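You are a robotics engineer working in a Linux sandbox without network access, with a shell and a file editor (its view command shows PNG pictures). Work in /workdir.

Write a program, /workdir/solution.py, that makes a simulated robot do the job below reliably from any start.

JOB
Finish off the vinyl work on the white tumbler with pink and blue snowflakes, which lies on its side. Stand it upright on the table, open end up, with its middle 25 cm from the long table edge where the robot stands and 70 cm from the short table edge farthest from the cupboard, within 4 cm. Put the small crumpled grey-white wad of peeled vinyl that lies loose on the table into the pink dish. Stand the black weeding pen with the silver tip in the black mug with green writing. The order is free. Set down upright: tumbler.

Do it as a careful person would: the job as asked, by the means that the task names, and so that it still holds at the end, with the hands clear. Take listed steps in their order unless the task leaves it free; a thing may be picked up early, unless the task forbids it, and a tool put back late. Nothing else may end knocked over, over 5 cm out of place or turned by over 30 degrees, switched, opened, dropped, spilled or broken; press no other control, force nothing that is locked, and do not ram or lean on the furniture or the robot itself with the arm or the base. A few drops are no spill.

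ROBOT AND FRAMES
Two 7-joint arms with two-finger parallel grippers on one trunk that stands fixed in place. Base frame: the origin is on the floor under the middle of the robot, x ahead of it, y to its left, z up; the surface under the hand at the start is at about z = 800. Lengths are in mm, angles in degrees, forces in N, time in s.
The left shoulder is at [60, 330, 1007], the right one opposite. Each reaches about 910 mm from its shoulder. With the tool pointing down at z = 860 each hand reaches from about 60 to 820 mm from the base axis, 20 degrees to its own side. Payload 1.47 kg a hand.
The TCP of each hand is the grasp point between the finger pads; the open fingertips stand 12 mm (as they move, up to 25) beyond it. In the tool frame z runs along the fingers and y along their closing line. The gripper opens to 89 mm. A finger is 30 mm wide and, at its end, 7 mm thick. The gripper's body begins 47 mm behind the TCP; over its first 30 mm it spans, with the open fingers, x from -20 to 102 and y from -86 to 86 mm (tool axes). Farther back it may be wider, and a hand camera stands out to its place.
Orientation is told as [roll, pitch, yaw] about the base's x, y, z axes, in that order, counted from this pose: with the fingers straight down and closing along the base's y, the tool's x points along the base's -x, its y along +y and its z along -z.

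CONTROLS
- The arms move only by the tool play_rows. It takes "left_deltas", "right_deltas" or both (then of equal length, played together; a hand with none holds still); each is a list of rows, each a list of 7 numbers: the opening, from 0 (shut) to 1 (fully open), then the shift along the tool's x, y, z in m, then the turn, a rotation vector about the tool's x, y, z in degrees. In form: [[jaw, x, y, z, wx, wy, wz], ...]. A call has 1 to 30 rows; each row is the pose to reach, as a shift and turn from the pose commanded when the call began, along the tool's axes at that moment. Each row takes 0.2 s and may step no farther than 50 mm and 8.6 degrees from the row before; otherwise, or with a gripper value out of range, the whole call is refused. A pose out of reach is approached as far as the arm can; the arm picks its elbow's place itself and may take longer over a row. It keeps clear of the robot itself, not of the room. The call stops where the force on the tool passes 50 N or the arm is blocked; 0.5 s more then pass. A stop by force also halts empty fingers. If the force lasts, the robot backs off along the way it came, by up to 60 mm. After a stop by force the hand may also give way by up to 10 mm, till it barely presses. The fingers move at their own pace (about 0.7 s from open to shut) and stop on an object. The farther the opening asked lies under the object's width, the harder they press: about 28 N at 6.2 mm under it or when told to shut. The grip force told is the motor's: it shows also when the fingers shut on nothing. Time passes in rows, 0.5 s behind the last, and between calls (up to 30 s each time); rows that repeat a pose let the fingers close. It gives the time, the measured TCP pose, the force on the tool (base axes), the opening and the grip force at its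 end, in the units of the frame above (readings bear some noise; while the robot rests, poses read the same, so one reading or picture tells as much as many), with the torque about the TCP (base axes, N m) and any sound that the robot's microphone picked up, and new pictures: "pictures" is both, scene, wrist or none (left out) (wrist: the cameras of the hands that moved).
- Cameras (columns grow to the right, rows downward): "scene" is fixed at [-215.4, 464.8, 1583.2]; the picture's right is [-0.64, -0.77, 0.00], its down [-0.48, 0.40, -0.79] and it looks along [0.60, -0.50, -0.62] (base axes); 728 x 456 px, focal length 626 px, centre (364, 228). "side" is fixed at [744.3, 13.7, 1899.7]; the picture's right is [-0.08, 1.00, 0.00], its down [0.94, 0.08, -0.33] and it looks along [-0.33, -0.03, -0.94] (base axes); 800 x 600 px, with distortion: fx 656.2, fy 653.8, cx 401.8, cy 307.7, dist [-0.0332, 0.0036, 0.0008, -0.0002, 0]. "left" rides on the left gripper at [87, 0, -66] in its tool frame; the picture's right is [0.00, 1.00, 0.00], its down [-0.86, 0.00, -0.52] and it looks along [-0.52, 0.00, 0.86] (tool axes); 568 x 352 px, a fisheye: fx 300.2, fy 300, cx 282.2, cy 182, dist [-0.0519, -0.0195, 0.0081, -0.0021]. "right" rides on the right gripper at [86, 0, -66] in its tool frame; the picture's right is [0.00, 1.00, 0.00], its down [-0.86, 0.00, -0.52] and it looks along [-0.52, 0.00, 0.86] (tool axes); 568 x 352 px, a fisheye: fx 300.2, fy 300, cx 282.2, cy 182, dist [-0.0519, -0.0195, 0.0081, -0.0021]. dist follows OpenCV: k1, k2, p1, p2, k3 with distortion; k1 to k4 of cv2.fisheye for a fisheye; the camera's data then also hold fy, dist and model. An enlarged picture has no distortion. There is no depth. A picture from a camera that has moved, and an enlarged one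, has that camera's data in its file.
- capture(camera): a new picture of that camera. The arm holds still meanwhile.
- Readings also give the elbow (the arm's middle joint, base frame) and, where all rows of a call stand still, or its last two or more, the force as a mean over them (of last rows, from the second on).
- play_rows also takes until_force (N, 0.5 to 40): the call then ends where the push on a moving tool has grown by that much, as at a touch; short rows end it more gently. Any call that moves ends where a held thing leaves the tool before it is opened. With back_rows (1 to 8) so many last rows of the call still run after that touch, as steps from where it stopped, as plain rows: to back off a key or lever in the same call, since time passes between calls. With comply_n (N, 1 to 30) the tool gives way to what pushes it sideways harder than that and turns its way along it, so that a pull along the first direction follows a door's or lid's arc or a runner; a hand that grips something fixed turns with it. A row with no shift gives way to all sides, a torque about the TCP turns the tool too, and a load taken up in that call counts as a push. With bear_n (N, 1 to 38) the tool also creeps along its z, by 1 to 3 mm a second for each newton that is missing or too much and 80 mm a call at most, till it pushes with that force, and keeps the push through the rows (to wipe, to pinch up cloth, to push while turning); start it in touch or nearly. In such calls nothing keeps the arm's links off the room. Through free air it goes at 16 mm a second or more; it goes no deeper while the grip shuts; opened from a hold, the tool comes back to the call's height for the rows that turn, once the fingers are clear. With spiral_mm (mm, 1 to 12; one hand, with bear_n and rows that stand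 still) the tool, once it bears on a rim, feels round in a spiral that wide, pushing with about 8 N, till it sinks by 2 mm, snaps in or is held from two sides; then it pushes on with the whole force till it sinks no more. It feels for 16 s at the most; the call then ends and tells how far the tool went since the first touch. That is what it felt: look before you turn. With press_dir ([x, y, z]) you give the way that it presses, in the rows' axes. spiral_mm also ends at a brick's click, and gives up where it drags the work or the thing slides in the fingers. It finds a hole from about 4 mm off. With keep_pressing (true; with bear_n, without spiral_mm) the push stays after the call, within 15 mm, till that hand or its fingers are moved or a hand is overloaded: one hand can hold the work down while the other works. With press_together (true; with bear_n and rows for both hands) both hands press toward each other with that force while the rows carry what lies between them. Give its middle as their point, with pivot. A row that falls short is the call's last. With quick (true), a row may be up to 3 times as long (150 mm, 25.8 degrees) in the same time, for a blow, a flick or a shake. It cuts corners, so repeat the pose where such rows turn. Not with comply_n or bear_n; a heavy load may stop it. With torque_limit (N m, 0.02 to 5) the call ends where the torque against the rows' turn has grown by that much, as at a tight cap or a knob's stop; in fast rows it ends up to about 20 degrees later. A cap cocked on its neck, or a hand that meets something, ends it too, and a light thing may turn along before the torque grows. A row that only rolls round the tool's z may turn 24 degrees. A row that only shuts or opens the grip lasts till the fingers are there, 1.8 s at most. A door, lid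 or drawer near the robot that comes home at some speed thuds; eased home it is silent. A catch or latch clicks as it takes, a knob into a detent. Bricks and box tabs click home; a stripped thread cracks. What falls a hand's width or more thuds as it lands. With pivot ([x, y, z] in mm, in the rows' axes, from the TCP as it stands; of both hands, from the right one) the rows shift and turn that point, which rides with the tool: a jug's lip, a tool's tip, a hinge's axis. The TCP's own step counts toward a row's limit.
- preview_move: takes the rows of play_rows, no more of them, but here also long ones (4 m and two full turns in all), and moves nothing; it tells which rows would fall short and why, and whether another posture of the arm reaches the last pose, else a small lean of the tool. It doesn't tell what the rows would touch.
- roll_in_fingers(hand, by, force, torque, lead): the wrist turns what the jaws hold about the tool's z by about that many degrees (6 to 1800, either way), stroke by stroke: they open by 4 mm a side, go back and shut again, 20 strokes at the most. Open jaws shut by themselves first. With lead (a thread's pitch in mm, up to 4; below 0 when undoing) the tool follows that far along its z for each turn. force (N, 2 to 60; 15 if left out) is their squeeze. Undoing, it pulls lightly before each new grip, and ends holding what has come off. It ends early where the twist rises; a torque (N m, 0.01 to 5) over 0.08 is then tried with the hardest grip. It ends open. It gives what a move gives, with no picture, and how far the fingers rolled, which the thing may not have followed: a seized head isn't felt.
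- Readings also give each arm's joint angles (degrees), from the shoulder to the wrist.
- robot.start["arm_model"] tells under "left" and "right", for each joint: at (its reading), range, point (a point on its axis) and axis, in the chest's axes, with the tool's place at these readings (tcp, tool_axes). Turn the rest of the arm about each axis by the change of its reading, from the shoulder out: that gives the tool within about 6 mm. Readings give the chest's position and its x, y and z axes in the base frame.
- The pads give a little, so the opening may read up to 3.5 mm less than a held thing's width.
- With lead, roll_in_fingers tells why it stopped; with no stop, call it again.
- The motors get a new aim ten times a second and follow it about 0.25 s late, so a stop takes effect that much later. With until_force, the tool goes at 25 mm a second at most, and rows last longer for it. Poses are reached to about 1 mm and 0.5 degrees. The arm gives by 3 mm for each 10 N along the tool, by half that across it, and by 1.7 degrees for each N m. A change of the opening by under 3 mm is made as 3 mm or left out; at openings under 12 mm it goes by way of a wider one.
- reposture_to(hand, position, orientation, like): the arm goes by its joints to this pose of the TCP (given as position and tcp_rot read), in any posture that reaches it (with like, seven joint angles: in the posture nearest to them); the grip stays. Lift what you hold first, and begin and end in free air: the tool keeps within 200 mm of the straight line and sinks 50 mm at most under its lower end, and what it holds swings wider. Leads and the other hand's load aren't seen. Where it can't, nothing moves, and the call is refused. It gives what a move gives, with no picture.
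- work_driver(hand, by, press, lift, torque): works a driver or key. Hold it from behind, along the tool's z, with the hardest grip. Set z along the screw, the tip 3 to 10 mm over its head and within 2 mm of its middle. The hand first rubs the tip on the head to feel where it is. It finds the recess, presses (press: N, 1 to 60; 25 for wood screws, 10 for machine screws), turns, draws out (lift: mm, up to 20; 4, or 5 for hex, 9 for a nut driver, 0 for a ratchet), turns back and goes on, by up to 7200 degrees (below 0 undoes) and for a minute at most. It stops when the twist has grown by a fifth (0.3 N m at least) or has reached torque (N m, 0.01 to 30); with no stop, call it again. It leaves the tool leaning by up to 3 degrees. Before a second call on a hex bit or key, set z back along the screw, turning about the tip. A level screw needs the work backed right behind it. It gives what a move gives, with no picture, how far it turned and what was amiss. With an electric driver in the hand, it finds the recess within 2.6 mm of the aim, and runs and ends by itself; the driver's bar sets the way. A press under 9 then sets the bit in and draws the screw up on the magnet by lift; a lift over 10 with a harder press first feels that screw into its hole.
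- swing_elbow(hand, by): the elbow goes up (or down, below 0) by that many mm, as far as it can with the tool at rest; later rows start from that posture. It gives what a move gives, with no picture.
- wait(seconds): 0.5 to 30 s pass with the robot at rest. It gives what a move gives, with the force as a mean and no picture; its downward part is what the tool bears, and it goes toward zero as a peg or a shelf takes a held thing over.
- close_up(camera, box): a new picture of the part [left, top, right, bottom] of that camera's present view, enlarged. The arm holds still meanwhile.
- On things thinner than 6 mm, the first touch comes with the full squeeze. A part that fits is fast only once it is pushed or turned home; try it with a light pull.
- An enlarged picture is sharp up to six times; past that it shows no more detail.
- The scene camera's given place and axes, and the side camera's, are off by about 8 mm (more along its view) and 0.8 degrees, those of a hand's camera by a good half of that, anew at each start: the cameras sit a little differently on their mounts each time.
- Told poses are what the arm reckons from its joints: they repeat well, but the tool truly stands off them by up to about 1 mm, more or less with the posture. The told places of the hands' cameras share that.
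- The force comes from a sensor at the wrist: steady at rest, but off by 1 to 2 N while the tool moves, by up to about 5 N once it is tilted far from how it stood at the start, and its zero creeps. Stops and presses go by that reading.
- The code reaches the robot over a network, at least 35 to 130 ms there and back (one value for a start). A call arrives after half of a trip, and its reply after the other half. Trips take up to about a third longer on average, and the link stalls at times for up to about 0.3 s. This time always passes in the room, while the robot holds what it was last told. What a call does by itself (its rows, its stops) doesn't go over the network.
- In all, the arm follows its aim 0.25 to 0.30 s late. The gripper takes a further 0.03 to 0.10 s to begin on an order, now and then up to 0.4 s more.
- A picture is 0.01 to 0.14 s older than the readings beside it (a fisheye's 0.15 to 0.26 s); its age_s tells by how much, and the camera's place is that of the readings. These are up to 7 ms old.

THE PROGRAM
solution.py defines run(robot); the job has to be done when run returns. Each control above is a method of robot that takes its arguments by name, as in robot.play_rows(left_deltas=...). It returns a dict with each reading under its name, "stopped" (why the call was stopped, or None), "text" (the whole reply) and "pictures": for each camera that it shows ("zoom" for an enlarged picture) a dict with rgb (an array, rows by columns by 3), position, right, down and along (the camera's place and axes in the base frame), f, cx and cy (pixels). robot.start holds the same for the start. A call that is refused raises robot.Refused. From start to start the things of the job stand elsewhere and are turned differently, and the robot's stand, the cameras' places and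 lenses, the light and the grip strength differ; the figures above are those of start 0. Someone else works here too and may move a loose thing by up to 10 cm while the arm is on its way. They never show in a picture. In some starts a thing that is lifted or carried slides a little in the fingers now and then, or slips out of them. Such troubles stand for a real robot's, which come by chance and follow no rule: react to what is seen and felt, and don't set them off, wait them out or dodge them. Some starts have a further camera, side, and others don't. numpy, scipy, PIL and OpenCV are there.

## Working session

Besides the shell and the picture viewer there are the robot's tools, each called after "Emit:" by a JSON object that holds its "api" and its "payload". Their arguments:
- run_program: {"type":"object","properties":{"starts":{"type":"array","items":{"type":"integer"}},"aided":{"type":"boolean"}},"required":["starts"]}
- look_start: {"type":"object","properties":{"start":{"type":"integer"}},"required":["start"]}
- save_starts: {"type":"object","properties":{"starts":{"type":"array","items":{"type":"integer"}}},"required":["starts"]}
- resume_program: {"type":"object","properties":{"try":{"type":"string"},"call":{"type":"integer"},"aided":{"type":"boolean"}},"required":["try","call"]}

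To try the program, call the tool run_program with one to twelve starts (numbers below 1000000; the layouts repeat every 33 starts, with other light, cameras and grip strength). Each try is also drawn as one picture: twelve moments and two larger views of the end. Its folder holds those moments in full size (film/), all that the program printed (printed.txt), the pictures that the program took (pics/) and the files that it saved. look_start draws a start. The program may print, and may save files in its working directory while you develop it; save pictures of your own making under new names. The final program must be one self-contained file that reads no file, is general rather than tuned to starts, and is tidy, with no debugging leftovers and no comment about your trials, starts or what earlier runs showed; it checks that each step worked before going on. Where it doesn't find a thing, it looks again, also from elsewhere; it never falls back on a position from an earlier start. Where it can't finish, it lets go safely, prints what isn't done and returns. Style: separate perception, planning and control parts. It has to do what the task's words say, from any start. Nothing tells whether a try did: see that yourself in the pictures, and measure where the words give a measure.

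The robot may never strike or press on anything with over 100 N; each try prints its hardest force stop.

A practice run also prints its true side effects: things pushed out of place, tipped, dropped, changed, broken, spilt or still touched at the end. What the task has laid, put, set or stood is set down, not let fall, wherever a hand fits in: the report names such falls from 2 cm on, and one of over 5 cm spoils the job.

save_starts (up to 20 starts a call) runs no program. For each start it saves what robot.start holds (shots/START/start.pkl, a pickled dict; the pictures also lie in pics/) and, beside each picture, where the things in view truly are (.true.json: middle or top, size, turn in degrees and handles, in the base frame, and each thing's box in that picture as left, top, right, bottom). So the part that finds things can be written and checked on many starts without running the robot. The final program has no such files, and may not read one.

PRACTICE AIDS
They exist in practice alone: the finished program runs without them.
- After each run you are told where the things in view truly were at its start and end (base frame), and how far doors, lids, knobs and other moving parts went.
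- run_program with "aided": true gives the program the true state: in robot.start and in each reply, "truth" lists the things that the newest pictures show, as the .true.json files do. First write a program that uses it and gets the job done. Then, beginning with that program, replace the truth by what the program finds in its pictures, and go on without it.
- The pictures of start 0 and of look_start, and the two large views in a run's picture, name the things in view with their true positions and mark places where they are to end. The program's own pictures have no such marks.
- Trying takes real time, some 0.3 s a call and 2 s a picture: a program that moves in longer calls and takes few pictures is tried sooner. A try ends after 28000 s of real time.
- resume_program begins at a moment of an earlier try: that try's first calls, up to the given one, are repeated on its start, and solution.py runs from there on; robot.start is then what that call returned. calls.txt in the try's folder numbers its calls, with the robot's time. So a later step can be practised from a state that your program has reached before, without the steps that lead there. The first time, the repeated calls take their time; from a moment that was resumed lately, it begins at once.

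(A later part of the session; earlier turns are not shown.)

```bash
cd /workdir; cat src/22_find.py src/23_rods.py src/24_clutter.py
```

```text
def ring_kernel(grid, inner, outer):
    size = int(outer / grid.step)
    radius = np.hypot(*(np.indices((2 * size + 1,) * 2) - size)) * grid.step
    kernel = np.float32((radius >= inner) & (radius <= outer))
    return kernel / kernel.sum()


def kernel_mean(values, seen, kernel, least=0.5):
    """Mean under a kernel over the seen cells; NaN where less than `least` of it is seen."""
    def spread(image):
        return cv2.filter2D(np.float32(image), -1, kernel, borderType=cv2.BORDER_CONSTANT)
    share = spread(seen)
    return np.where(share > least, spread(values * seen) / (share + 1e-6), np.nan)


def peaks(score, grid, z, least, apart, count):
    """The places of the highest peaks of a map, with their heights."""
    score, found = np.nan_to_num(score, nan=-1.0).astype(np.float32), []
    while len(found) < count and score.max() > least:
        cell = best_cell(score)
        found.append((float(score.max()), grid.place(cell, z)))
        cv2.circle(score, (int(cell[1]), int(cell[0])), int(apart / grid.step), -1.0, -1)
    return found


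def find_dish(views, grid, scene):
    z = scene.table_z

    def pale_pink(view):
        colour, seen = view.map(grid, z + DISH_HEIGHT)
        red = redness(colour)
        return (ramp(red, 0.07, 0.17) * ramp(red, 0.55, 0.4) * ramp(blueness(colour), -0.03, 0.03)
                * ramp(lightness(colour), 0.25, 0.45)), seen
    pink, seen = pooled(views, grid, z + DISH_HEIGHT, pale_pink)

    def ring(inner, outer):
        return kernel_mean(pink, seen, ring_kernel(grid, DISH_RADIUS + inner, DISH_RADIUS + outer))
    score = (ring(-54.0, -2.0) + ring(-6.0, 0.0) - ring(0.0, 6.0) - ring(3.0, 16.0)) / 2
    find_dish.info = [round(s,2) for s,_ in peaks(score, grid, z, 0.0, 100.0, 2)]
    found = peaks(score, grid, z, 0.45, 100.0, 1)
    return Dish(found[0][1]) if found else None


def dish_contents(view, dish):
    """The pink and the grey wads that lie in the dish."""
    grid = Grid.around(dish.centre, DISH_RADIUS, 0.5)
    z = dish.centre[2] + DISH_FLOOR + WAD_HEIGHT / 2
    colour, seen = view.map(grid, z)
    seen &= np.linalg.norm((grid.points(z) - dish.centre)[..., :2], axis=-1) < DISH_RADIUS - 10.0
    if not seen.any():
        return [], []
    red = redness(blur(colour, 1.5))
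    red /= max(np.median(red[seen]), 0.1)
    kernel = ring_kernel(grid, 0.0, 7.0)
    dish_contents.info=[[round(s,2) for s, centre in peaks(kernel_mean(mask, seen, kernel), grid, z, 0.0, 16.0, 2)] for mask in (red > 1.55, red < 0.45)]
    return [[Wad(centre) for _, centre in peaks(kernel_mean(mask, seen, kernel), grid, z, 0.3, 16.0, 3)]
            for mask in (red > 1.55, red < 0.45)]


def mug_evidence(views, centres):
    """How well each place shows a black wall, a light inside and light stone around."""
    sums, weights = np.zeros((3, len(centres))), np.zeros((3, len(centres)))
    angles = np.arange(-60.0, 61.0, 30.0)
    for view in views:
        dark = blur(darkness(view.colour), 1.0)
        toward = view.position - (centres + MUG_HEIGHT / 2 * UP)
        slant = np.hypot(toward[:, 0], toward[:, 1]) / np.linalg.norm(toward, axis=1)
        facing = np.degrees(np.arctan2(toward[:, 1], toward[:, 0]))[:, None]
        wall = np.concatenate([MUG_RADIUS * heading(facing + angles) + height * UP
                               for height in (15.0, 45.0, 72.0)], axis=1)
        inside = np.concatenate([radius * heading(facing + np.arange(0.0, 360.0, 45.0))
                                 for radius in (15.0, 35.0)], axis=1) + MUG_HEIGHT * UP
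        around = (MUG_RADIUS + 14.0) * heading(facing + np.arange(-90.0, 91.0, 30.0))
        nearness = 1.0 / np.maximum(view.pixel_size(centres), 1.0) ** 2
        for k, (points, weight) in enumerate(((wall, nearness * ramp(slant, 0.25, 0.5)),
                                              (inside, nearness), (around, nearness))):
            values, seen = view.sample(centres[:, None] + points, dark)
            sums[k] += (values * seen).mean(axis=1) * weight
            weights[k] += seen.mean(axis=1) * weight
    wall, inside, around = sums / (weights + 1e-9)
    return np.where(weights.min(axis=0) > 0.05, wall * (1.0 - inside) * (1.0 - 0.7 * around), 0.0)


def rim_strength(views, centres, radius):
    """How sharply a level circle around each centre stands out in the views."""
    ring = heading(np.arange(0.0, 360.0, 7.5))
    total, count = 0.0, 0.0
    for view in views:
        light = np.log(lightness(view.colour))
        size = float(view.pixel_size(centres.mean(axis=0)))
        light, gap = blur(light, max(0.5, 0.7 / size)), max(1.2, 0.8 * size)
        inner, seen = view.sample(centres[:, None] + (radius - gap) * ring, light)
        outer, _ = view.sample(centres[:, None] + (radius + gap) * ring, light)
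        weight = seen / max(size, 0.7) ** 2
        total = total + (np.tanh((inner - outer) / 0.25) * weight).sum(axis=1)
        count = count + weight.sum(axis=1)
    return total / (count + 1.0)


def find_handle(views, centre, scene):
    """The bearing at which all views show something black beside the mug."""
    angles = np.arange(-180.0, 180.0, 4.0)
    bow = np.array([[56.0, 73.0], [65.0, 70.0], [70.0, 60.0], [70.0, 48.0], [68.0, 36.0]])
    points = centre + heading(angles)[:, None] * bow[:, :1] + bow[:, 1:] * UP
    total, count = np.zeros(len(angles)), np.zeros(len(angles))
    for view in views:
        values, seen = view.sample(points, darkness(view.colour))
        seen &= scene.inside_table(view.behind(points, scene.table_z)) > 3.0
        toward = unit((view.position - centre) * [1, 1, 0])
        slant = level_distance(view.position, centre) / (view.position[2] - centre[2])
        beside = (np.abs(np.cross(toward, heading(angles))[:, 2]) > 0.75) | (slant < 0.2)
        weight = seen * beside[:, None] / max(float(view.pixel_size(centre)), 0.7) ** 2
        total += (values * weight).sum(axis=1)
        count += weight.sum(axis=1)
    score = ndimage.gaussian_filter1d(total / (count + 0.1), 1.0, mode="wrap")
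    best = angles[np.argmax(score)]
    rival = score[np.abs(wrap(angles - best)) > 25.0].max()
    find_handle.info = (round(score.max(),2), round(rival,2), best)
    return float(best) if score.max() > max(0.5, rival + 0.2) else None


def find_mug(views, grid, scene):
    z = scene.table_z
    coarse = grid.coarser(8.0)
    score = mug_evidence(views, coarse.points(z).reshape(-1, 3)).reshape(coarse.shape)
    score *= scene.inside_table(coarse.points(z)) > 15.0
    best = (0.0, None)
    find_mug.info = []
    for evidence, guess in peaks(score, coarse, z, 0.3, 60.0, 3):
        centres = Grid.around(guess, 16.0, 1.0).points(z).reshape(-1, 3)
        rim = rim_strength(views, centres + MUG_HEIGHT * UP, MUG_RADIUS)
        centre = centres[np.argmax(rim)]
        find_mug.info.append((round(evidence,2), round(rim.max(),2)))
        best = max(best, (evidence * rim.max(), centre), key=lambda entry: entry[0])
    return Mug(best[1], find_handle(views, best[1], scene)) if best[0] > 0.12 else None


def bare_table(view, grid, z, scene, without):
    """Marks the cells that lie on the table and that no known thing hides from the view."""
    points = grid.points(z)
    free = np.uint8(scene.inside_table(view.behind(points, scene.table_z)) > 2.0)
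    for outline in (outline for thing in scene.things(without) for outline in thing.outlines()):
        cells = grid.cell(view.behind(outline, z))[:, ::-1]
        cv2.fillConvexPoly(free, cv2.convexHull(np.int32(np.clip(cells, -2e4, 2e4))), 0)
    return free > 0


def roughness(colour, step):
    """How fast the lightness changes, per mm."""
    rows, columns = np.gradient(blur(np.log(lightness(colour)), max(0.6 / step, 0.5)), step)
    return np.hypot(rows, columns)


def find_wads(views, grid, scene, count=1):
    """Small crumpled grey things on bare table, the likeliest first, as (score, wad)."""
    z = scene.table_z + WAD_HEIGHT / 2 - 1.0
    core, patch = ring_kernel(grid, 0.0, WAD_RADIUS + 0.5), ring_kernel(grid, 0.0, 4.5)
    around = np.round(19.0 / grid.step * heading(np.arange(0.0, 360.0, 22.5))[:, :2]).astype(int)

    def crumpled(view):
        colour, seen = view.map(grid, z)
        seen &= bare_table(view, grid, z, scene, "wad")
        size = np.maximum(view.pixel_size(grid.points(z)), 0.8)
        rough = np.minimum(roughness(colour, grid.step) * size, 0.2)
        smooth = blur(colour, 2.0 / grid.step)
        foreign = np.maximum(ramp(saturation(smooth), 0.2, 0.35), ramp(lightness(smooth), 0.3, 0.2))
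        patches = np.nan_to_num(kernel_mean(rough + 0.1 * foreign, seen, patch))
        score = (kernel_mean(rough * (1.0 - foreign), seen, core, 0.7)
                 - np.max([np.roll(patches, shift, (0, 1)) for shift in around], axis=0))
        return score, np.isfinite(score)
    score, seen = pooled(views, grid, z, crumpled)
    return [(height, Wad(centre + UP))
            for height, centre in peaks(score * seen, grid, z, 0.02, 30.0, count)]
def match_shape(values, seen, grid, z, shape, angles):
    """The best place of a level shape, as (likeness, contrast, centre, angle).

    `shape(along, across)` gives the expected values and the weight of each cell.
    """
    size = int(shape.reach / grid.step)
    offsets = np.moveaxis(np.indices((2 * size + 1,) * 2) - size, 0, -1) * grid.step
    seen = np.float32(seen)
    values = np.float32(values) * seen

    def spread(image, kernel):
        return cv2.filter2D(image, -1, np.float32(kernel), borderType=cv2.BORDER_CONSTANT)
    best = (0.0, 0.0, None, None)
    for angle in angles:
        model, weight = shape(offsets @ heading(angle)[:2], offsets @ heading(angle + 90.0)[:2])
        weight = weight / weight.sum()
        share = spread(seen, weight) + 1e-6
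        mean, model_mean = spread(values, weight) / share, spread(seen, weight * model) / share
        both = spread(values, weight * model) / share - mean * model_mean
        variance = spread(values ** 2, weight) / share - mean ** 2
        model_variance = np.maximum(spread(seen, weight * model ** 2) / share - model_mean ** 2, 1e-3)
        likeness = both / np.sqrt((np.abs(variance) + 0.005) * model_variance) * ramp(share, 0.4, 0.7)
        cell = tuple(best_cell(likeness))
        if likeness[cell] > best[0]:
            best = (float(likeness[cell]), float(both[cell] / model_variance[cell]),
                    grid.place(cell, z), float(angle))
    return best


def pen_shape(along, across):
    """The pen's darkness from above, with the tip toward negative `along`."""
    from_tip, across = along + PEN_LENGTH / 2, np.abs(across)
    radius = np.interp(from_tip, [-1, 0, 12, PEN_CONE, 126, 128, PEN_LENGTH - 1, PEN_LENGTH + 1],
                       [-2, 1.2, 4.2, PEN_RADIUS, PEN_RADIUS, 4, 4, -2])
    shade = np.interp(from_tip, [PEN_CONE - 1, PEN_CONE + 1], [0.45, 1.0])
    clip = (from_tip > 85.0) & (from_tip < 127.0) & (across > PEN_RADIUS) & (across < 11.0)
    weight = (across < 16.0) & (np.abs(along) < PEN_LENGTH / 2 + 16.0) & ~clip
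    return shade * ramp(across, radius + 1.0, radius - 1.0), weight * (1.0 + 2.0 * (np.abs(along) > 42.0))


pen_shape.reach = PEN_LENGTH / 2 + 18.0


def find_pen(views, grid, scene):
    z = scene.table_z + PEN_RADIUS

    def blackness_map(grid):
        def blackness(view):
            colour, seen = view.map(grid, z)
            return (np.clip(-np.log(lightness(colour)), 0.0, 1.4),
                    seen & bare_table(view, grid, z, scene, "pen"))
        return (*pooled(views, grid, z, blackness), grid, z)
    _, _, centre, angle = match_shape(*blackness_map(grid.coarser(2.0)), pen_shape, range(0, 180, 5))
    if centre is None:
        return None
    fine, turns = blackness_map(Grid.around(centre, 105.0, 1.0)), angle + np.arange(-4.0, 4.1, 1.0)
    fits = [match_shape(*fine, pen_shape, turns + flip) for flip in (0.0, 180.0)]
    likeness, contrast, centre, angle = max(fits, key=lambda fit: fit[0])
    find_pen.info = (likeness, min(f[0] for f in fits), contrast)
    if likeness < 0.6 or contrast < 0.3:
        return None
    return Rod(centre - PEN_LENGTH / 2 * heading(angle), heading(angle), PEN_LENGTH, PEN_RADIUS)


def tumbler_shape(along, across):
    inside = ramp(np.abs(across), 36.0, 26.0) * ramp(np.abs(along), 110.0, 95.0)
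    return inside, 1.0 * ((np.abs(across) < 70.0) & (np.abs(along) < 135.0))


tumbler_shape.reach = 150.0


def snowflakes(colour, step):
    """High where small pink and blue-green marks lie on white; low on mere outlines."""
    white = ramp(lightness(colour), 0.55, 0.8) * ramp(saturation(colour), 0.16, 0.08)
    near_white = ramp(blur(white, 4.0 / step), 0.05, 0.25) * ramp(lightness(colour), 0.35, 0.55)
    rows, columns = np.gradient(blur(redness(colour), 1.6 / step), step)
    a, b, c = (blur(product, 5.0 / step) for product in (rows ** 2, columns ** 2, rows * columns))
    strongest = (a + b) / 2 + np.hypot((a - b) / 2, c)
    every_way = np.sqrt(np.maximum(a + b - 1.15 * strongest, 0.0))
    return ramp(every_way, 0.0015, 0.006) * blur(near_white, 3.0 / step)


def edge_strength(view, points, normals):
    """Mean sharpness, along the last axis, of the picture's edges across an outline."""
    size = float(view.pixel_size(points.reshape(-1, 3).mean(axis=0)))
    image, gap = blur(np.log(view.colour), max(0.5, 0.6 / size)), max(1.0, 0.8 * size)
    inner, seen = view.sample(points - gap * normals, image)
    outer, _ = view.sample(points + gap * normals, image)
    step = np.tanh(np.abs(lightness(inner - outer)) / 0.12)
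    return np.where(seen, step, 0.2).mean(axis=-1) / max(size, 0.8) ** 2


def flank_points(view, centres, axis):
    """Points on the two lines along which the view grazes a tumbler, and their normals."""
    toward = view.position - centres
    toward -= (toward @ axis)[:, None] * axis
    distance = np.linalg.norm(toward, axis=-1, keepdims=True)
    toward, share = toward / distance, np.minimum(TUMBLER_RADIUS / distance, 0.95)
    sideways = np.sqrt(1.0 - share ** 2) * np.cross(axis, toward)
    along = np.linspace(-85.0, 85.0, 24)[:, None] * axis
    normals = np.stack([share * toward + sideways, share * toward - sideways], 1)[:, :, None]
    return centres[:, None, None] + TUMBLER_RADIUS * normals + along, normals


def fit_lying_tumbler(views, centre, angle):
    """Moves a guess onto the tumbler's flanks and then between its ends."""
    for turns, shifts in ((np.arange(-9.0, 9.1, 1.0), np.arange(-18.0, 18.1, 1.0)),
                          (np.arange(-1.0, 1.1, 0.25), np.arange(-1.5, 1.6, 0.5))):
        places = [centre + shifts[:, None] * heading(angle + turn + 90.0) for turn in turns]
        score = np.array([sum(edge_strength(view, *flank_points(view, centres, heading(angle + turn)))
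                              .sum(axis=-1) for view in views)
                          for turn, centres in zip(turns, places)])
        turn, shift = best_cell(score)
        centre, angle = places[turn][shift], angle + turns[turn]
    fit_lying_tumbler.info = score.max() / 2 / sum(1/max(v.pixel_size(centre),.8)**2 for v in views)
    axis, arc = heading(angle), np.radians(np.linspace(-55.0, 55.0, 23))[:, None]
    arc = TUMBLER_RADIUS * (np.cos(arc) * UP + np.sin(arc) * heading(angle + 90.0))
    shifts = np.arange(-30.0, 30.1, 1.0)
    ends = [centre + (shifts[:, None, None] + sign * TUMBLER_WRAP / 2) * axis + arc for sign in (-1, 1)]
    score = sum(ndimage.gaussian_filter1d(edge_strength(view, end, axis), 1.0)
                for view in views for end in ends)
    return centre + shifts[np.argmax(score)] * axis, axis


def find_lying_tumbler(views, grid, scene):
    """The tumbler where it lies, with either end as its foot."""
    z, grid = scene.table_z + 1.6 * TUMBLER_RADIUS, grid.coarser(2.0)

    def pattern(view):
        colour, seen = view.map(grid, z)
        return snowflakes(colour, grid.step), seen
    values, seen = pooled(views, grid, z, pattern)
    likeness, contrast, centre, angle = match_shape(
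        values, seen & (scene.inside_table(grid.points(z)) > 0.0), grid, z, tumbler_shape,
        range(0, 180, 4))
    find_lying_tumbler.info = (likeness, contrast, centre, angle, values)
    if likeness < 0.55 or contrast < 0.25:
        return None
    centre = at_height(centre, scene.table_z + TUMBLER_RADIUS)
    near = sorted((view for view in views if view.sample(centre[None])[1][0]),
                  key=lambda view: view.pixel_size(centre))[:4]
    centre, axis = fit_lying_tumbler(near or views, centre, angle)
    return Rod(centre - TUMBLER_WRAP / 2 * axis, axis, TUMBLER_WRAP, TUMBLER_RADIUS)


def foot_is_open(view, tumbler):
    """Whether a view of the foot shows the dark inside (True), the bottom (False) or neither."""
    toward = unit(view.position - tumbler.foot)
    if toward @ tumbler.axis > -0.45:
        return None
    middle = tumbler.at(5.0)
    colour, seen = view.sample(np.vstack([hoops(middle, tumbler.axis, r) for r in (6, 12, 16, 20)]))
    low, high = np.percentile(lightness(colour), [20, 85])
    foot_is_open.info = (low, high)
    if seen.mean() < 0.8 or np.median(saturation(colour)) > 0.35:
        return None
    if low < 0.24:
        return True
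    return False if low > 0.32 and high < 1.6 * low else None
class Clutter:
    """How high the other things on the table may reach.

    A place in the air is free once the views see plain table through it.
    """

    LEVELS = (0.0, 15.0, 30.0, 50.0, 70.0, 100.0, 130.0, 170.0, 220.0)
    TALLEST = 250.0

    def __init__(self, views, scene):
        self.grid, self.table_z = Grid(SURVEY_LOW, SURVEY_HIGH, 6.0), scene.table_z
        fine = Grid(SURVEY_LOW, SURVEY_HIGH, 2.0)
        plain = [self.plain_table(view, fine, scene) for view in views]
        self.masks = plain
        self.heights = np.full(self.grid.shape, self.TALLEST)
        for level in self.LEVELS[::-1]:
            points = self.grid.points(scene.table_z + level)
            free, blocked = np.zeros(self.grid.shape), np.zeros(self.grid.shape)
            for view, verdicts in zip(views, plain):
                cells = np.moveaxis(fine.cell(view.behind(points, scene.table_z)), -1, 0)
                verdict = ndimage.map_coordinates(verdicts, cells, order=0)
                free += verdict > 0
                blocked += verdict < 0
            self.heights[(free >= 2) | ((free == 1) & (blocked <= 2))] = level
        points = self.grid.points(scene.table_z)
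        self.heights[scene.inside_table(points) < 12.0] = 0.0
        for thing in scene.things():
            beneath = np.min([thing.distance(points + rise * UP) for rise in (5.0, 30.0)], axis=0)
            self.heights[ndimage.binary_fill_holes(beneath < 22.0)] = 0.0
        self.heights = ndimage.grey_opening(self.heights, size=(3, 3))
        rises = np.arange(0.0, 400.0, self.grid.step)
        self.gaps = ndimage.distance_transform_edt(
            rises >= self.heights[..., None], sampling=self.grid.step)

    @staticmethod
    def plain_table(view, grid, scene):
        """A map with 1 where the view shows plain table, -1 where else it shows, 0 elsewhere."""
        colour, seen = view.map(grid, scene.table_z)
        points = grid.points(scene.table_z)
        seen &= (scene.inside_table(points) > 6.0) & (view.pixel_size(points) < 3.0)
        smooth = blur(colour, 1.0)
        plain = ((roughness(smooth, grid.step) < 0.016) & (saturation(smooth) < 0.12)
                 & (lightness(smooth) > 0.5))
        plain = cv2.morphologyEx(np.uint8(plain & seen), cv2.MORPH_OPEN, disc(5))
        _, labels, stats, _ = cv2.connectedComponentsWithStats(plain, connectivity=4)
        plain = (plain > 0) & (stats[labels, cv2.CC_STAT_AREA] * grid.step ** 2 > 12000.0)
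        return np.where(plain, 1, -1).astype(np.int8) * seen

    def distance(self, points):
        cells = np.c_[self.grid.cell(points), (points[:, 2] - self.table_z) / self.grid.step]
        return ndimage.map_coordinates(self.gaps, cells.T, order=1, mode="nearest")
```

```bash
cd /workdir; cat src/30_arm.py src/31_room.py src/32_plan.py src/40_control.py
```

```text
# ---------------------------------------------------------------------------
# Planning: the arm and the room
# ---------------------------------------------------------------------------

class Arm:
    """Kinematic model of one arm."""

    def __init__(self, start, side):
        model = start["arm_model"][side]
        chest = np.array(start["chest axes"], float)
        origin = np.array(start["chest position"], float)
        self.known = np.array(model["at"], float)
        self.limits = np.array(model["range"], float)
        self.points = origin + np.array(model["point"]) @ chest
        self.axes = np.array([unit(axis) for axis in np.array(model["axis"]) @ chest])
        self.tool = Pose(origin + np.array(model["tcp"]) @ chest,
                         (np.array(model["tool_axes"]) @ chest).T)
        self.shoulder = self.points[0]

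    def forward(self, joints):
        """The tool's pose and each joint's point and axis."""
        turn, shift = np.eye(3), np.zeros(3)
        points, axes = np.empty((7, 3)), np.empty((7, 3))
        for k in range(7):
            points[k], axes[k] = turn @ self.points[k] + shift, turn @ self.axes[k]
            turn = turn @ turn_about(self.axes[k], joints[k] - self.known[k])
            shift = points[k] - turn @ self.points[k]
        return Pose(turn @ self.tool.p + shift, turn @ self.tool.axes), points, axes

    def solve(self, pose, joints, rounds=8, fixed=None):
        """Joint angles for the pose, by the least change from `joints`."""
        joints = np.array(joints, float)
        for _ in range(rounds):
            now, points, axes = self.forward(joints)
            miss = np.r_[(pose.p - now.p) / 300.0, np.radians(turn_between(now.axes, pose.axes))]
            size = np.linalg.norm(miss)
            if size < 2e-3:
                return joints
            jacobian = np.vstack([np.cross(axes, now.p - points).T / 300.0, axes.T])
            if fixed is not None:
                jacobian[:, fixed] = 0.0
            miss *= min(1.0, 0.5 / size)
            joints += np.degrees(jacobian.T @ np.linalg.solve(
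                jacobian @ jacobian.T + 1e-3 * np.eye(6), miss))
        return None

    def room(self, joints):
        """Degrees left to a joint limit, a folded or stretched elbow or a straight wrist."""
        return float(min((joints - self.limits[:, 0]).min(), (self.limits[:, 1] - joints).min(),
                         174.0 - joints[3], joints[3] - 26.0, joints[5] - 12.0))

    def may_reach(self, pose):
        """A quick test that rules out what is far beyond the arm."""
        return np.linalg.norm(pose.backed(245.0).p - self.shoulder) < 725.0

    def posture(self, pose):
        """The elbow-up posture for a pose, or None where it is out of reach."""
        if not self.may_reach(pose):
            return None
        joints = np.array([0.0, -10.0, 0.0, 100.0, 0.0, 80.0, 0.0])
        joints[0] = bearing(pose.backed(245.0).p - self.shoulder) * np.sign(self.axes[0, 2])
        now, _, axes = self.forward(joints)
        joints[6] = turn_between(now.axes, pose.axes) @ axes[6]
        joints = self.solve(pose, joints, rounds=30, fixed=2)
        if joints is None:
            return None
        joints[[0, 4, 6]] = wrap(joints[[0, 4, 6]])
        return joints if self.room(joints) > 4.0 else None

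    def follow(self, joints, poses):
        """Postures along a dense path, or None where the arm can't follow it."""
        postures = []
        for pose in poses:
            joints = self.solve(pose, joints)
            if joints is None or self.room(joints) < 4.0:
                return None
            postures.append(joints)
        return postures

    def spheres(self, joints):
        """Rows of x, y, z and radius that cover the wrist and the forearm."""
        _, points, _ = self.forward(joints)
        along = np.linspace(0.0, 1.0, 5)[:, None]
        return np.c_[points[4] + along * (points[3] - points[4]), np.full(5, 90.0)]


def fingertip_reach(opening):
    """How far the fingertips stand beyond the TCP at an opening."""
    return float(np.interp(opening, [0, 13, 25, 40, 55, 71, 80, 89],
                           [24.4, 25.3, 25.1, 24.1, 22.0, 18.5, 15.7, 12.0]))


def hand_spheres(opening):
    """Rows of x, y, z and radius that cover the hand, in the tool's frame."""
    tip, pad = fingertip_reach(opening), opening / 2
    knuckle = np.array([0.0, np.interp(opening, [0, 40, 71, 89], [44, 62, 73, 78]),
                        np.interp(opening, [0, 40, 71, 89], [-44, -50, -60, -69])])
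    root = np.array([0.0, pad + 8.0, tip - 42.0])
    half = [[x, pad + 3.5, tip - 3.5, 3.5] for x in (-11.5, 0.0, 11.5)]
    half += [[x, pad + 6.5, tip - back, 6.5] for x in (-8.5, 8.5) for back in (13, 24, 35)]
    half += [[*(root + share * (knuckle - root)), 11.0] for share in (0.1, 0.55, 1.0)]
    half += [[0, 32, -67, 23], [0, 24, -100, 31], [0, 14, -135, 40]]
    middle = [[0, 0, -69, 23], [-42, 0, -101, 24], [91, 0, -82, 22], [58, 0, -108, 14],
              [0, 0, -180, 52], [0, 0, -235, 60]]
    half = np.array(half)
    return np.vstack([half, half * [1, -1, 1, 1], middle])


def placed(spheres, poses):
    """The spheres of a tool frame at each of the poses, in the base frame."""
    return np.vstack([np.c_[pose.to_base(spheres[:, :3]), spheres[:, 3]] for pose in poses])


class Room:
    """What one hand has to keep clear of."""

    WANTED = 25.0

    def __init__(self, scene, arms, idle_spheres, without=None):
        self.scene = scene
        self.things = scene.things(without)
        self.shoulders = [arm.shoulder for arm in arms.values()]
        self.idle = idle_spheres

    def gap(self, spheres):
        """Least gap to the known things, the table and the robot itself."""
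        centres, radii = spheres[:, :3], spheres[:, 3]
        gaps = [thing.distance(centres) for thing in self.things]
        gaps.append(np.where(radii > 10.0, centres[:, 2] - self.scene.table_z, 1e3))
        gaps += [wall_distance(centres, shoulder, (0.0, -300.0), (0.0, 30.0)) - 95.0
                 for shoulder in self.shoulders]
        apart = np.linalg.norm(centres[:, None] - self.idle[:, :3], axis=-1) - self.idle[:, 3]
        gaps.append(apart.min(axis=1) - 20.0)
        return float((np.min(gaps, axis=0) - radii).min())

    def cost(self, spheres, least=3.0):
        """Grows as the spheres come near anything; infinite where they touch."""
        gap = self.gap(spheres)
        if gap < least:
            return np.inf
        cost = 2.0 * max(0.0, self.WANTED - gap)
        if self.scene.clutter is not None:
            gap = (self.scene.clutter.distance(spheres[:, :3]) - spheres[:, 3]).min()
            cost += float(np.clip(self.WANTED - gap, 0.0, 100.0))
        return cost


# ---------------------------------------------------------------------------
# Planning: grasps, set-downs and the ways between them
# ---------------------------------------------------------------------------

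@dataclass
class Grasp:
    """A way to take a thing; `held` is the thing in the tool's frame."""
    cost: float
    pose: Pose
    held: Rod
    opening: float
    width: float
    standoff: float

    @property
    def hover(self):
        return self.pose.backed(self.standoff)


@dataclass
class Put:
    """A way to set a held thing down: straight down by `descent`, then away."""
    cost: float
    pose: Pose
    opening: float
    descent: float
    retreat: list

    @property
    def hover(self):
        return self.pose.shifted(self.descent * UP)


def axes_across(direction, lean, camera_side):
    """Tool axes over a level rod, leaning back toward `direction` by `lean`."""
    yaw = bearing(direction) + (0.0 if camera_side > 0 else 180.0)
    return tool_axes(yaw, -lean * camera_side)


def pinch_pose(point, axes, width, floor, gap):
    """The pose whose lowest fingertip edge ends `gap` over the floor, at `point`."""
    slope = axes[2, 0]
    corner = np.array([-np.clip(slope * 30.0, -8.0, 8.0), 0.0, fingertip_reach(width)])
    drop = abs(slope) * (15.0 - abs(corner[0]))
    return Pose(at_height(point, floor + gap + drop) - axes @ corner, axes)


def righted_axes(held, axis, facing):
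    """Tool axes that give a held rod this axis, with the fingers toward `facing`."""
    def frame(first, toward):
        second = unit(toward - (toward @ first) * first)
        return np.column_stack([first, second, np.cross(first, second)])
    return frame(axis, heading(facing)) @ frame(held.axis, UP).T


def wad_grasps(scene):
    centre = scene.wad.centre
    ball = Rod(centre - UP * WAD_HEIGHT / 2, UP, WAD_HEIGHT, WAD_HEIGHT / 2)
    for yaw, tilt, opening in itertools.product(range(-180, 180, 15), (0, 10, -10, 20), (38, 28)):
        pose = pinch_pose(centre, tool_axes(yaw, tilt), 16.0, scene.table_z, 1.5)
        cost = 1.5 * abs(tilt) + 0.03 * abs(yaw) + 1.5 * (38 - opening)
        yield Grasp(cost, pose, ball.in_tool(pose), opening, 16.0, 65.0)


def wad_puts(scene, grasp):
    dish, held = scene.dish, grasp.held
    spots = [dish.centre] + [dish.centre + 13.0 * heading(a) for a in range(0, 360, 30)]
    spot = max(spots, key=lambda spot: min(
        [level_distance(spot, scrap.centre) for scrap in dish.scraps] + [40.0]))
    taken_tilt = np.degrees(np.arcsin(grasp.pose.axes[2, 0]))
    for yaw, tilt in itertools.product(range(-180, 180, 15), (0, 10, -10, 20, 30)):
        axes = tool_axes(yaw, tilt)
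        pose = pinch_pose(spot, axes, grasp.width, scene.table_z + DISH_FLOOR, 3.0)
        pose = pose.shifted((spot - pose.to_base(held.centre)) * [1, 1, 0])
        turn = np.linalg.norm(turn_between(grasp.pose.axes, axes))
        cost = 0.7 * abs(tilt - taken_tilt) + 0.4 * abs(tilt) + 0.04 * turn
        yield Put(cost, pose, grasp.width + 11.0, 50.0, [pose.shifted(80.0 * UP)])


def pen_grasps(scene):
    pen = scene.pen
    for lean, side, opening, reach in itertools.product(
            (6, 0), (1, -1), (36, 26), (102.0, 110.0, 94.0)):
        axes = axes_across(pen.axis, lean, side)
        pose = pinch_pose(pen.at(reach), axes, 12.0, scene.table_z, 1.2)
        cost = 6.0 - lean + 6.0 * (side < 0) + (36 - opening) + 0.5 * abs(reach - 102.0)
        yield Grasp(cost, pose, pen.in_tool(pose), opening, 12.0, 65.0)


def pen_puts(scene, grasp):
    floor = scene.mug.centre + MUG_FLOOR * UP
    for facing, lean in itertools.product(range(-180, 180, 15), (18, 26, 10)):
        axis = UP * np.cos(np.radians(lean)) + heading(facing) * np.sin(np.radians(lean))
        axes = righted_axes(grasp.held, axis, facing)
        rim_offset = (MUG_HEIGHT - MUG_FLOOR) * np.tan(np.radians(lean))
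        tip = floor + heading(facing) * (31.0 - rim_offset)
        pose = Pose(tip - axes @ grasp.held.foot, axes)
        turn = np.linalg.norm(turn_between(grasp.pose.axes, axes))
        back = pose.backed(45.0)
        yield Put(1.5 * abs(lean - 18) + 0.08 * turn, pose, 32.0, MUG_HEIGHT + 22.0,
                  [back, back.shifted(90.0 * UP)])


def tumbler_grasps(scene):
    tumbler = scene.tumbler
    if abs(tumbler.axis[2]) > 0.7:
        yield from standing_tumbler_grasps(tumbler)
        return
    for lean, side, reach in itertools.product((5, 0, -10), (1, -1), (110.0, 125.0, 95.0)):
        axes = axes_across(tumbler.axis, lean, side)
        pose = Pose(tumbler.at(reach), axes).backed(5.0)
        cost = 0.7 * (5 - lean) + 10.0 * (side < 0) + 0.8 * abs(reach - 110.0)
        yield Grasp(cost, pose, tumbler.in_tool(pose), FULL_OPENING, 2 * TUMBLER_RADIUS, 85.0)


def standing_tumbler_grasps(tumbler):
    for yaw in range(-180, 180, 15):
        pose = Pose(tumbler.centre + 15.0 * UP, tool_axes(yaw, 78.0)).backed(5.0)
        yield Grasp(0.0, pose, tumbler.in_tool(pose), FULL_OPENING, 2 * TUMBLER_RADIUS, 85.0)


def tumbler_puts(scene, grasp):
    goal = scene.tumbler_goal()
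    others = scene.things(without="tumbler")

    def crowding(spot):
        gaps = [thing.distance(spot + 20.0 * UP) - TUMBLER_RADIUS for thing in others]
        return 3.0 * max(0.0, 15.0 - min(gaps, default=1e3)) + level_distance(spot, goal)
    spots = [goal + r * heading(a) for r in (0.0, 12.0, 24.0) for a in range(0, 360, 30)]
    spot = min(spots, key=crowding)
    for facing in range(-180, 180, 15):
        axes = righted_axes(grasp.held, UP, facing)
        pose = Pose(spot - axes @ grasp.held.foot, axes)
        turn = np.linalg.norm(turn_between(grasp.pose.axes, axes))
        back = pose.backed(85.0)
        yield Put(0.15 * turn, pose, FULL_OPENING, 25.0, [back, back.shifted(110.0 * UP)])


GRASPS = {"wad": wad_grasps, "pen": pen_grasps, "tumbler": tumbler_grasps}
PUTS = {"wad": wad_puts, "pen": pen_puts, "tumbler": tumbler_puts}


def densely(start, poses, length=40.0, angle=7.5):
    path = [start]
    for pose in poses:
        path += path[-1].steps_to(pose, length, angle)
    return path[1:]


class Planner:
    """Chooses among the candidates, given where both arms now stand."""

    TRAVEL_HEIGHT = 310.0

    def __init__(self, start, scene):
        self.arms = {side: Arm(start, side) for side in SIDES}
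        self.scene = scene
        self.rest = {side: self.arms[side].posture(self.rest_pose(side)) for side in SIDES}

    def rest_pose(self, side):
        outward = 1.0 if side == "left" else -1.0
        return Pose(np.array([340.0, 600.0 * outward, NOMINAL_TABLE_Z + 340.0]),
                    tool_axes(35.0 * outward, 15.0))

    def room(self, side, without=None, idle_joints=None):
        """The room for one hand; the other arm rests unless its joints are given."""
        arm = self.arms[other_side(side)]
        joints = self.rest[other_side(side)] if idle_joints is None else idle_joints
        hand = placed(hand_spheres(FULL_OPENING), [arm.forward(joints)[0]])
        idle = np.vstack([arm.spheres(joints), hand[hand[:, 3] > 10.0]])
        return Room(self.scene, self.arms, idle, without)

    def path_cost(self, side, room, joints, path, spheres, least=3.0):
        """Cost of a dense path and the posture at its end."""
        cost = room.cost(placed(spheres, path), least)
        arm = self.arms[side]
        postures = arm.follow(joints, path) if np.isfinite(cost) else None
        if postures is None:
            return np.inf, None
        links = np.vstack([arm.spheres(posture)[:3] for posture in postures[::2]])
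        tight = max(0.0, 25.0 - min(arm.room(posture) for posture in postures))
        return cost + 0.5 * room.cost(links, -25.0) + 1.5 * tight, postures[-1]

    def carry_path(self, start, held, put, height):
        """From `start` to over the set-down, with the held thing's underside at a height."""
        def raised(pose):
            lacking = self.scene.table_z + height - held.in_base(pose).lowest
            return pose.shifted(max(0.0, lacking) * UP)
        lifted = raised(start)
        across = [raised(pose) for pose in lifted.steps_to(put.hover, 30.0, 6.0)]
        return densely(start, [lifted] + across + [put.hover])

    def put(self, name, side, grasp, start, joints, tries=10):
        """The best (cost, put, carry path) for a thing that is held at `start`."""
        room = self.room(side, without=name)
        loaded = np.vstack([hand_spheres(grasp.width), grasp.held.spheres()])
        ranked = []
        for put in PUTS[name](self.scene, grasp):
            away = densely(put.pose, put.retreat, 25.0)
            cost = put.cost + room.cost(placed(hand_spheres(put.opening), [put.pose] + away), 1.0)
            if np.isfinite(cost) and self.arms[side].may_reach(put.pose):
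                ranked.append((cost, put, away))
        ranked.sort(key=lambda entry: entry[0])
        best = (np.inf, None, None)
        for cost, put, away in ranked:
            if cost >= best[0] or (tries <= 0 and best[1]):
                break
            tries -= 1
            for height in (30.0, 60.0, 115.0):
                path = self.carry_path(start, grasp.held, put, height)
                aloft = [pose for pose in path if grasp.held.in_base(pose).lowest
                         > self.scene.table_z + 15.0] or path[-1:]
                if room.gap(placed(loaded, aloft)) < (12.0 if height < 100.0 else 3.0):
                    continue
                whole = path + densely(put.hover, [put.pose]) + away
                extra, _ = self.path_cost(side, room, joints, whole, hand_spheres(grasp.width), 1.0)
                if cost + extra < best[0]:
                    best = (cost + extra, put, path)
                break
        return best

    def pick(self, name, sides=SIDES, joints=None, near=None, tries=5):
        """The best (side, grasp) after which the thing can also be set down.

        With `joints` and `near` it keeps to grasps that this posture is at already.
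        """
        ranked = []
        for side in sides:
            room = self.room(side, without=name)
            for grasp in GRASPS[name](self.scene):
                away = 0.0 if near is None else np.linalg.norm(
                    turn_between(near.axes, grasp.pose.axes))
                if away > 20.0 or not self.arms[side].may_reach(grasp.hover):
                    continue
                way = densely(grasp.hover, [grasp.pose], 20.0)
                cost = grasp.cost + away + room.cost(placed(hand_spheres(grasp.opening), way))
                if np.isfinite(cost):
                    ranked.append((cost, side, grasp, room))
        ranked.sort(key=lambda entry: entry[0])
        best, left = (np.inf, None, None), dict.fromkeys(sides, tries)
        for cost, side, grasp, room in ranked:
            if cost >= best[0] or left[side] <= (0 if best[1] else -3 * tries):
                continue
            posture = self.arms[side].posture(grasp.hover) if joints is None else joints
            if posture is None:
                continue
            way = densely(near or grasp.hover, [grasp.hover, grasp.pose])
            extra, posture = self.path_cost(side, room, posture, way, hand_spheres(grasp.opening))
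            if posture is None:
                continue
            left[side] -= 1
            cost += extra + self.put(name, side, grasp, grasp.pose, posture, tries=4)[0]
            if cost < best[0]:
                best = (cost, side, grasp)
        return best[1:]

    def high_pose(self, side, pose):
        """A pose with the same axes, within easy reach and over all on the table."""
        shoulder = self.arms[side].shoulder
        wrist = pose.backed(245.0).p
        offset = (wrist - shoulder) * [1, 1, 0]
        distance = np.linalg.norm(offset)
        shift = unit(offset) * (np.clip(distance, 280.0, 430.0) - distance)
        rise = max(0.0, self.scene.table_z + self.TRAVEL_HEIGHT - pose.p[2])
        return pose.shifted(shift + rise * UP)

    def route(self, side, start, joints, goal, opening, idle_joints):
        """Legs that take the empty hand to `goal`: dense paths or (pose, posture) jumps."""
        arm = self.arms[side]
        room = self.room(side, idle_joints=idle_joints)
        spheres = hand_spheres(opening)
        least = min(15.0, room.gap(placed(spheres, [start, goal])) - 3.0)
        wanted = arm.posture(goal)
        if wanted is None:
            return None

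        def ending(posture, path):
            if not np.isfinite(room.cost(placed(spheres, path), least)):
                return None
            postures = arm.follow(posture, path)
            return postures and postures[-1]

        def ways(low):
            high = self.high_pose(side, low)
            return [[low.shifted(rise * UP), high] for rise in (120.0, 60.0, 0.0)]

        ends = room.cost(placed(spheres, [start, goal]), least)
        over = [start.shifted(90.0 * UP), goal.shifted(90.0 * UP)]
        for via in ([], over, [self.high_pose(side, start), self.high_pose(side, goal)]):
            path = densely(start, via + [goal])
            if room.cost(placed(spheres, path), least) <= ends + 10.0:
                posture = ending(joints, path)
                if posture is not None and np.abs(posture - wanted).max() < 25.0:
                    return [path]
        entry = self.high_pose(side, goal)
        posture = arm.posture(entry)
        if posture is None:
            return None
        ups = (densely(start, way) for way in ways(start))
        downs = (densely(entry, [way[0], goal]) for way in ways(goal))
        up = next((path for path in ups if ending(joints, path) is not None), None)
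        down = next((path for path in downs if ending(posture, path) is not None), None)
        return up and down and [up, (entry, posture), down]

    def viewpoints(self, side, target, distance, looks, idle_joints=None):
        """Reachable poses that aim the hand's camera at `target`, best first.

        `looks` are (cost, yaw, tilt) of the tool.
        """
        arm, room = self.arms[side], self.room(side, idle_joints=idle_joints)
        found = []
        for cost, yaw, tilt in looks:
            axes = tool_axes(yaw, tilt)
            along = axes @ turn_about([0, 1, 0], -CAMERA_TILT) @ UP
            pose = Pose(target - distance * along - axes @ CAMERA_PLACE, axes)
            cost += room.cost(placed(hand_spheres(FULL_OPENING), [pose]), 20.0)
            posture = arm.posture(pose) if np.isfinite(cost) else None
            if posture is not None:
                cost += room.cost(arm.spheres(posture)[:3], 0.0) + max(0.0, 25.0 - arm.room(posture))
                if np.isfinite(cost):
                    found.append((cost, pose))
        return sorted(found, key=lambda entry: entry[0])


# ---------------------------------------------------------------------------
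# Control
# ---------------------------------------------------------------------------

class Hands:
    """Turns poses into robot calls and keeps the newest readings."""

    ROWS_PER_CALL = 30

    def __init__(self, robot):
        self.robot = robot
        self.readings = dict(robot.start)
        self.opening = {side: self.width(side) for side in SIDES}

    def note(self, reply):
        self.readings.update(reply)
        return reply

    def pose(self, side):
        return read_pose(self.readings, side)

    def joints(self, side):
        return np.array(self.readings[f"{side}_joint angles"], float)

    def width(self, side):
        return float(self.readings[f"{side}_grip_width"])

    def force(self, side):
        return np.array(self.readings[f"{side}_ft_force"], float)

    def rows(self, side, path):
        start = self.pose(side)
        jaw = float(np.clip(self.opening[side] / FULL_OPENING, 0.0, 1.0))
        rows = [[jaw, *(start.to_tool(pose.p) / 1000.0),
                 *(turn_between(start.axes, pose.axes) @ start.axes)] for pose in path]
        return {f"{side}_deltas": np.array(rows).tolist()}

    def play(self, side, path, **options):
        """Follows a dense path; gives the reason if the robot stopped on the way."""
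        while path:
            start = self.pose(side)
            path = start.steps_to(path[0], 45.0, 8.0) + path[1:]
            count = min(len(path), self.ROWS_PER_CALL)
            while np.linalg.norm([turn_between(start.axes, pose.axes) for pose in path[:count]],
                                 axis=1).max() > 150.0:
                count -= 1
            reply = self.note(self.robot.play_rows(**self.rows(side, path[:count]), **options))
            if reply["stopped"]:
                return reply["stopped"]
            if np.linalg.norm(self.pose(side).p - path[count - 1].p) > 20.0:
                return "fell short"
            path = path[count:]
        return None

    def move(self, side, pose, step=30.0, **options):
        return self.play(side, self.pose(side).steps_to(pose, step, step / 5.0), **options)

    def can_play(self, side, path):
        """Asks the robot whether it would follow the path to its end."""
        stride = int(np.ceil(len(path) / self.ROWS_PER_CALL))
        sparse = path[::-stride][::-1]
        try:
            reply = self.robot.preview_move(**self.rows(side, sparse))
        except self.robot.Refused:
            return True
        return "would fall short" not in reply["text"]

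    def jump(self, side, pose, posture):
        angles = Rotation.from_matrix(pose.axes @ TOOL_DOWN).as_euler("xyz", degrees=True)
        try:
            reply = self.robot.reposture_to(hand=side, position=pose.p.tolist(),
                                            orientation=angles.tolist(), like=posture.tolist())
        except self.robot.Refused as refusal:
            return str(refusal)
        return self.note(reply)["stopped"]

    def grip(self, side, opening):
        self.opening[side] = opening
        self.play(side, [self.pose(side)] * 3)

    def settle(self, seconds=0.5):
        self.note(self.robot.wait(seconds=seconds))

    def picture(self, side):
        return self.note(self.robot.capture(camera=side))["pictures"][side]

    def enlarged(self, side, box):
        return self.note(self.robot.close_up(camera=side, box=box))["pictures"]["zoom"]
```

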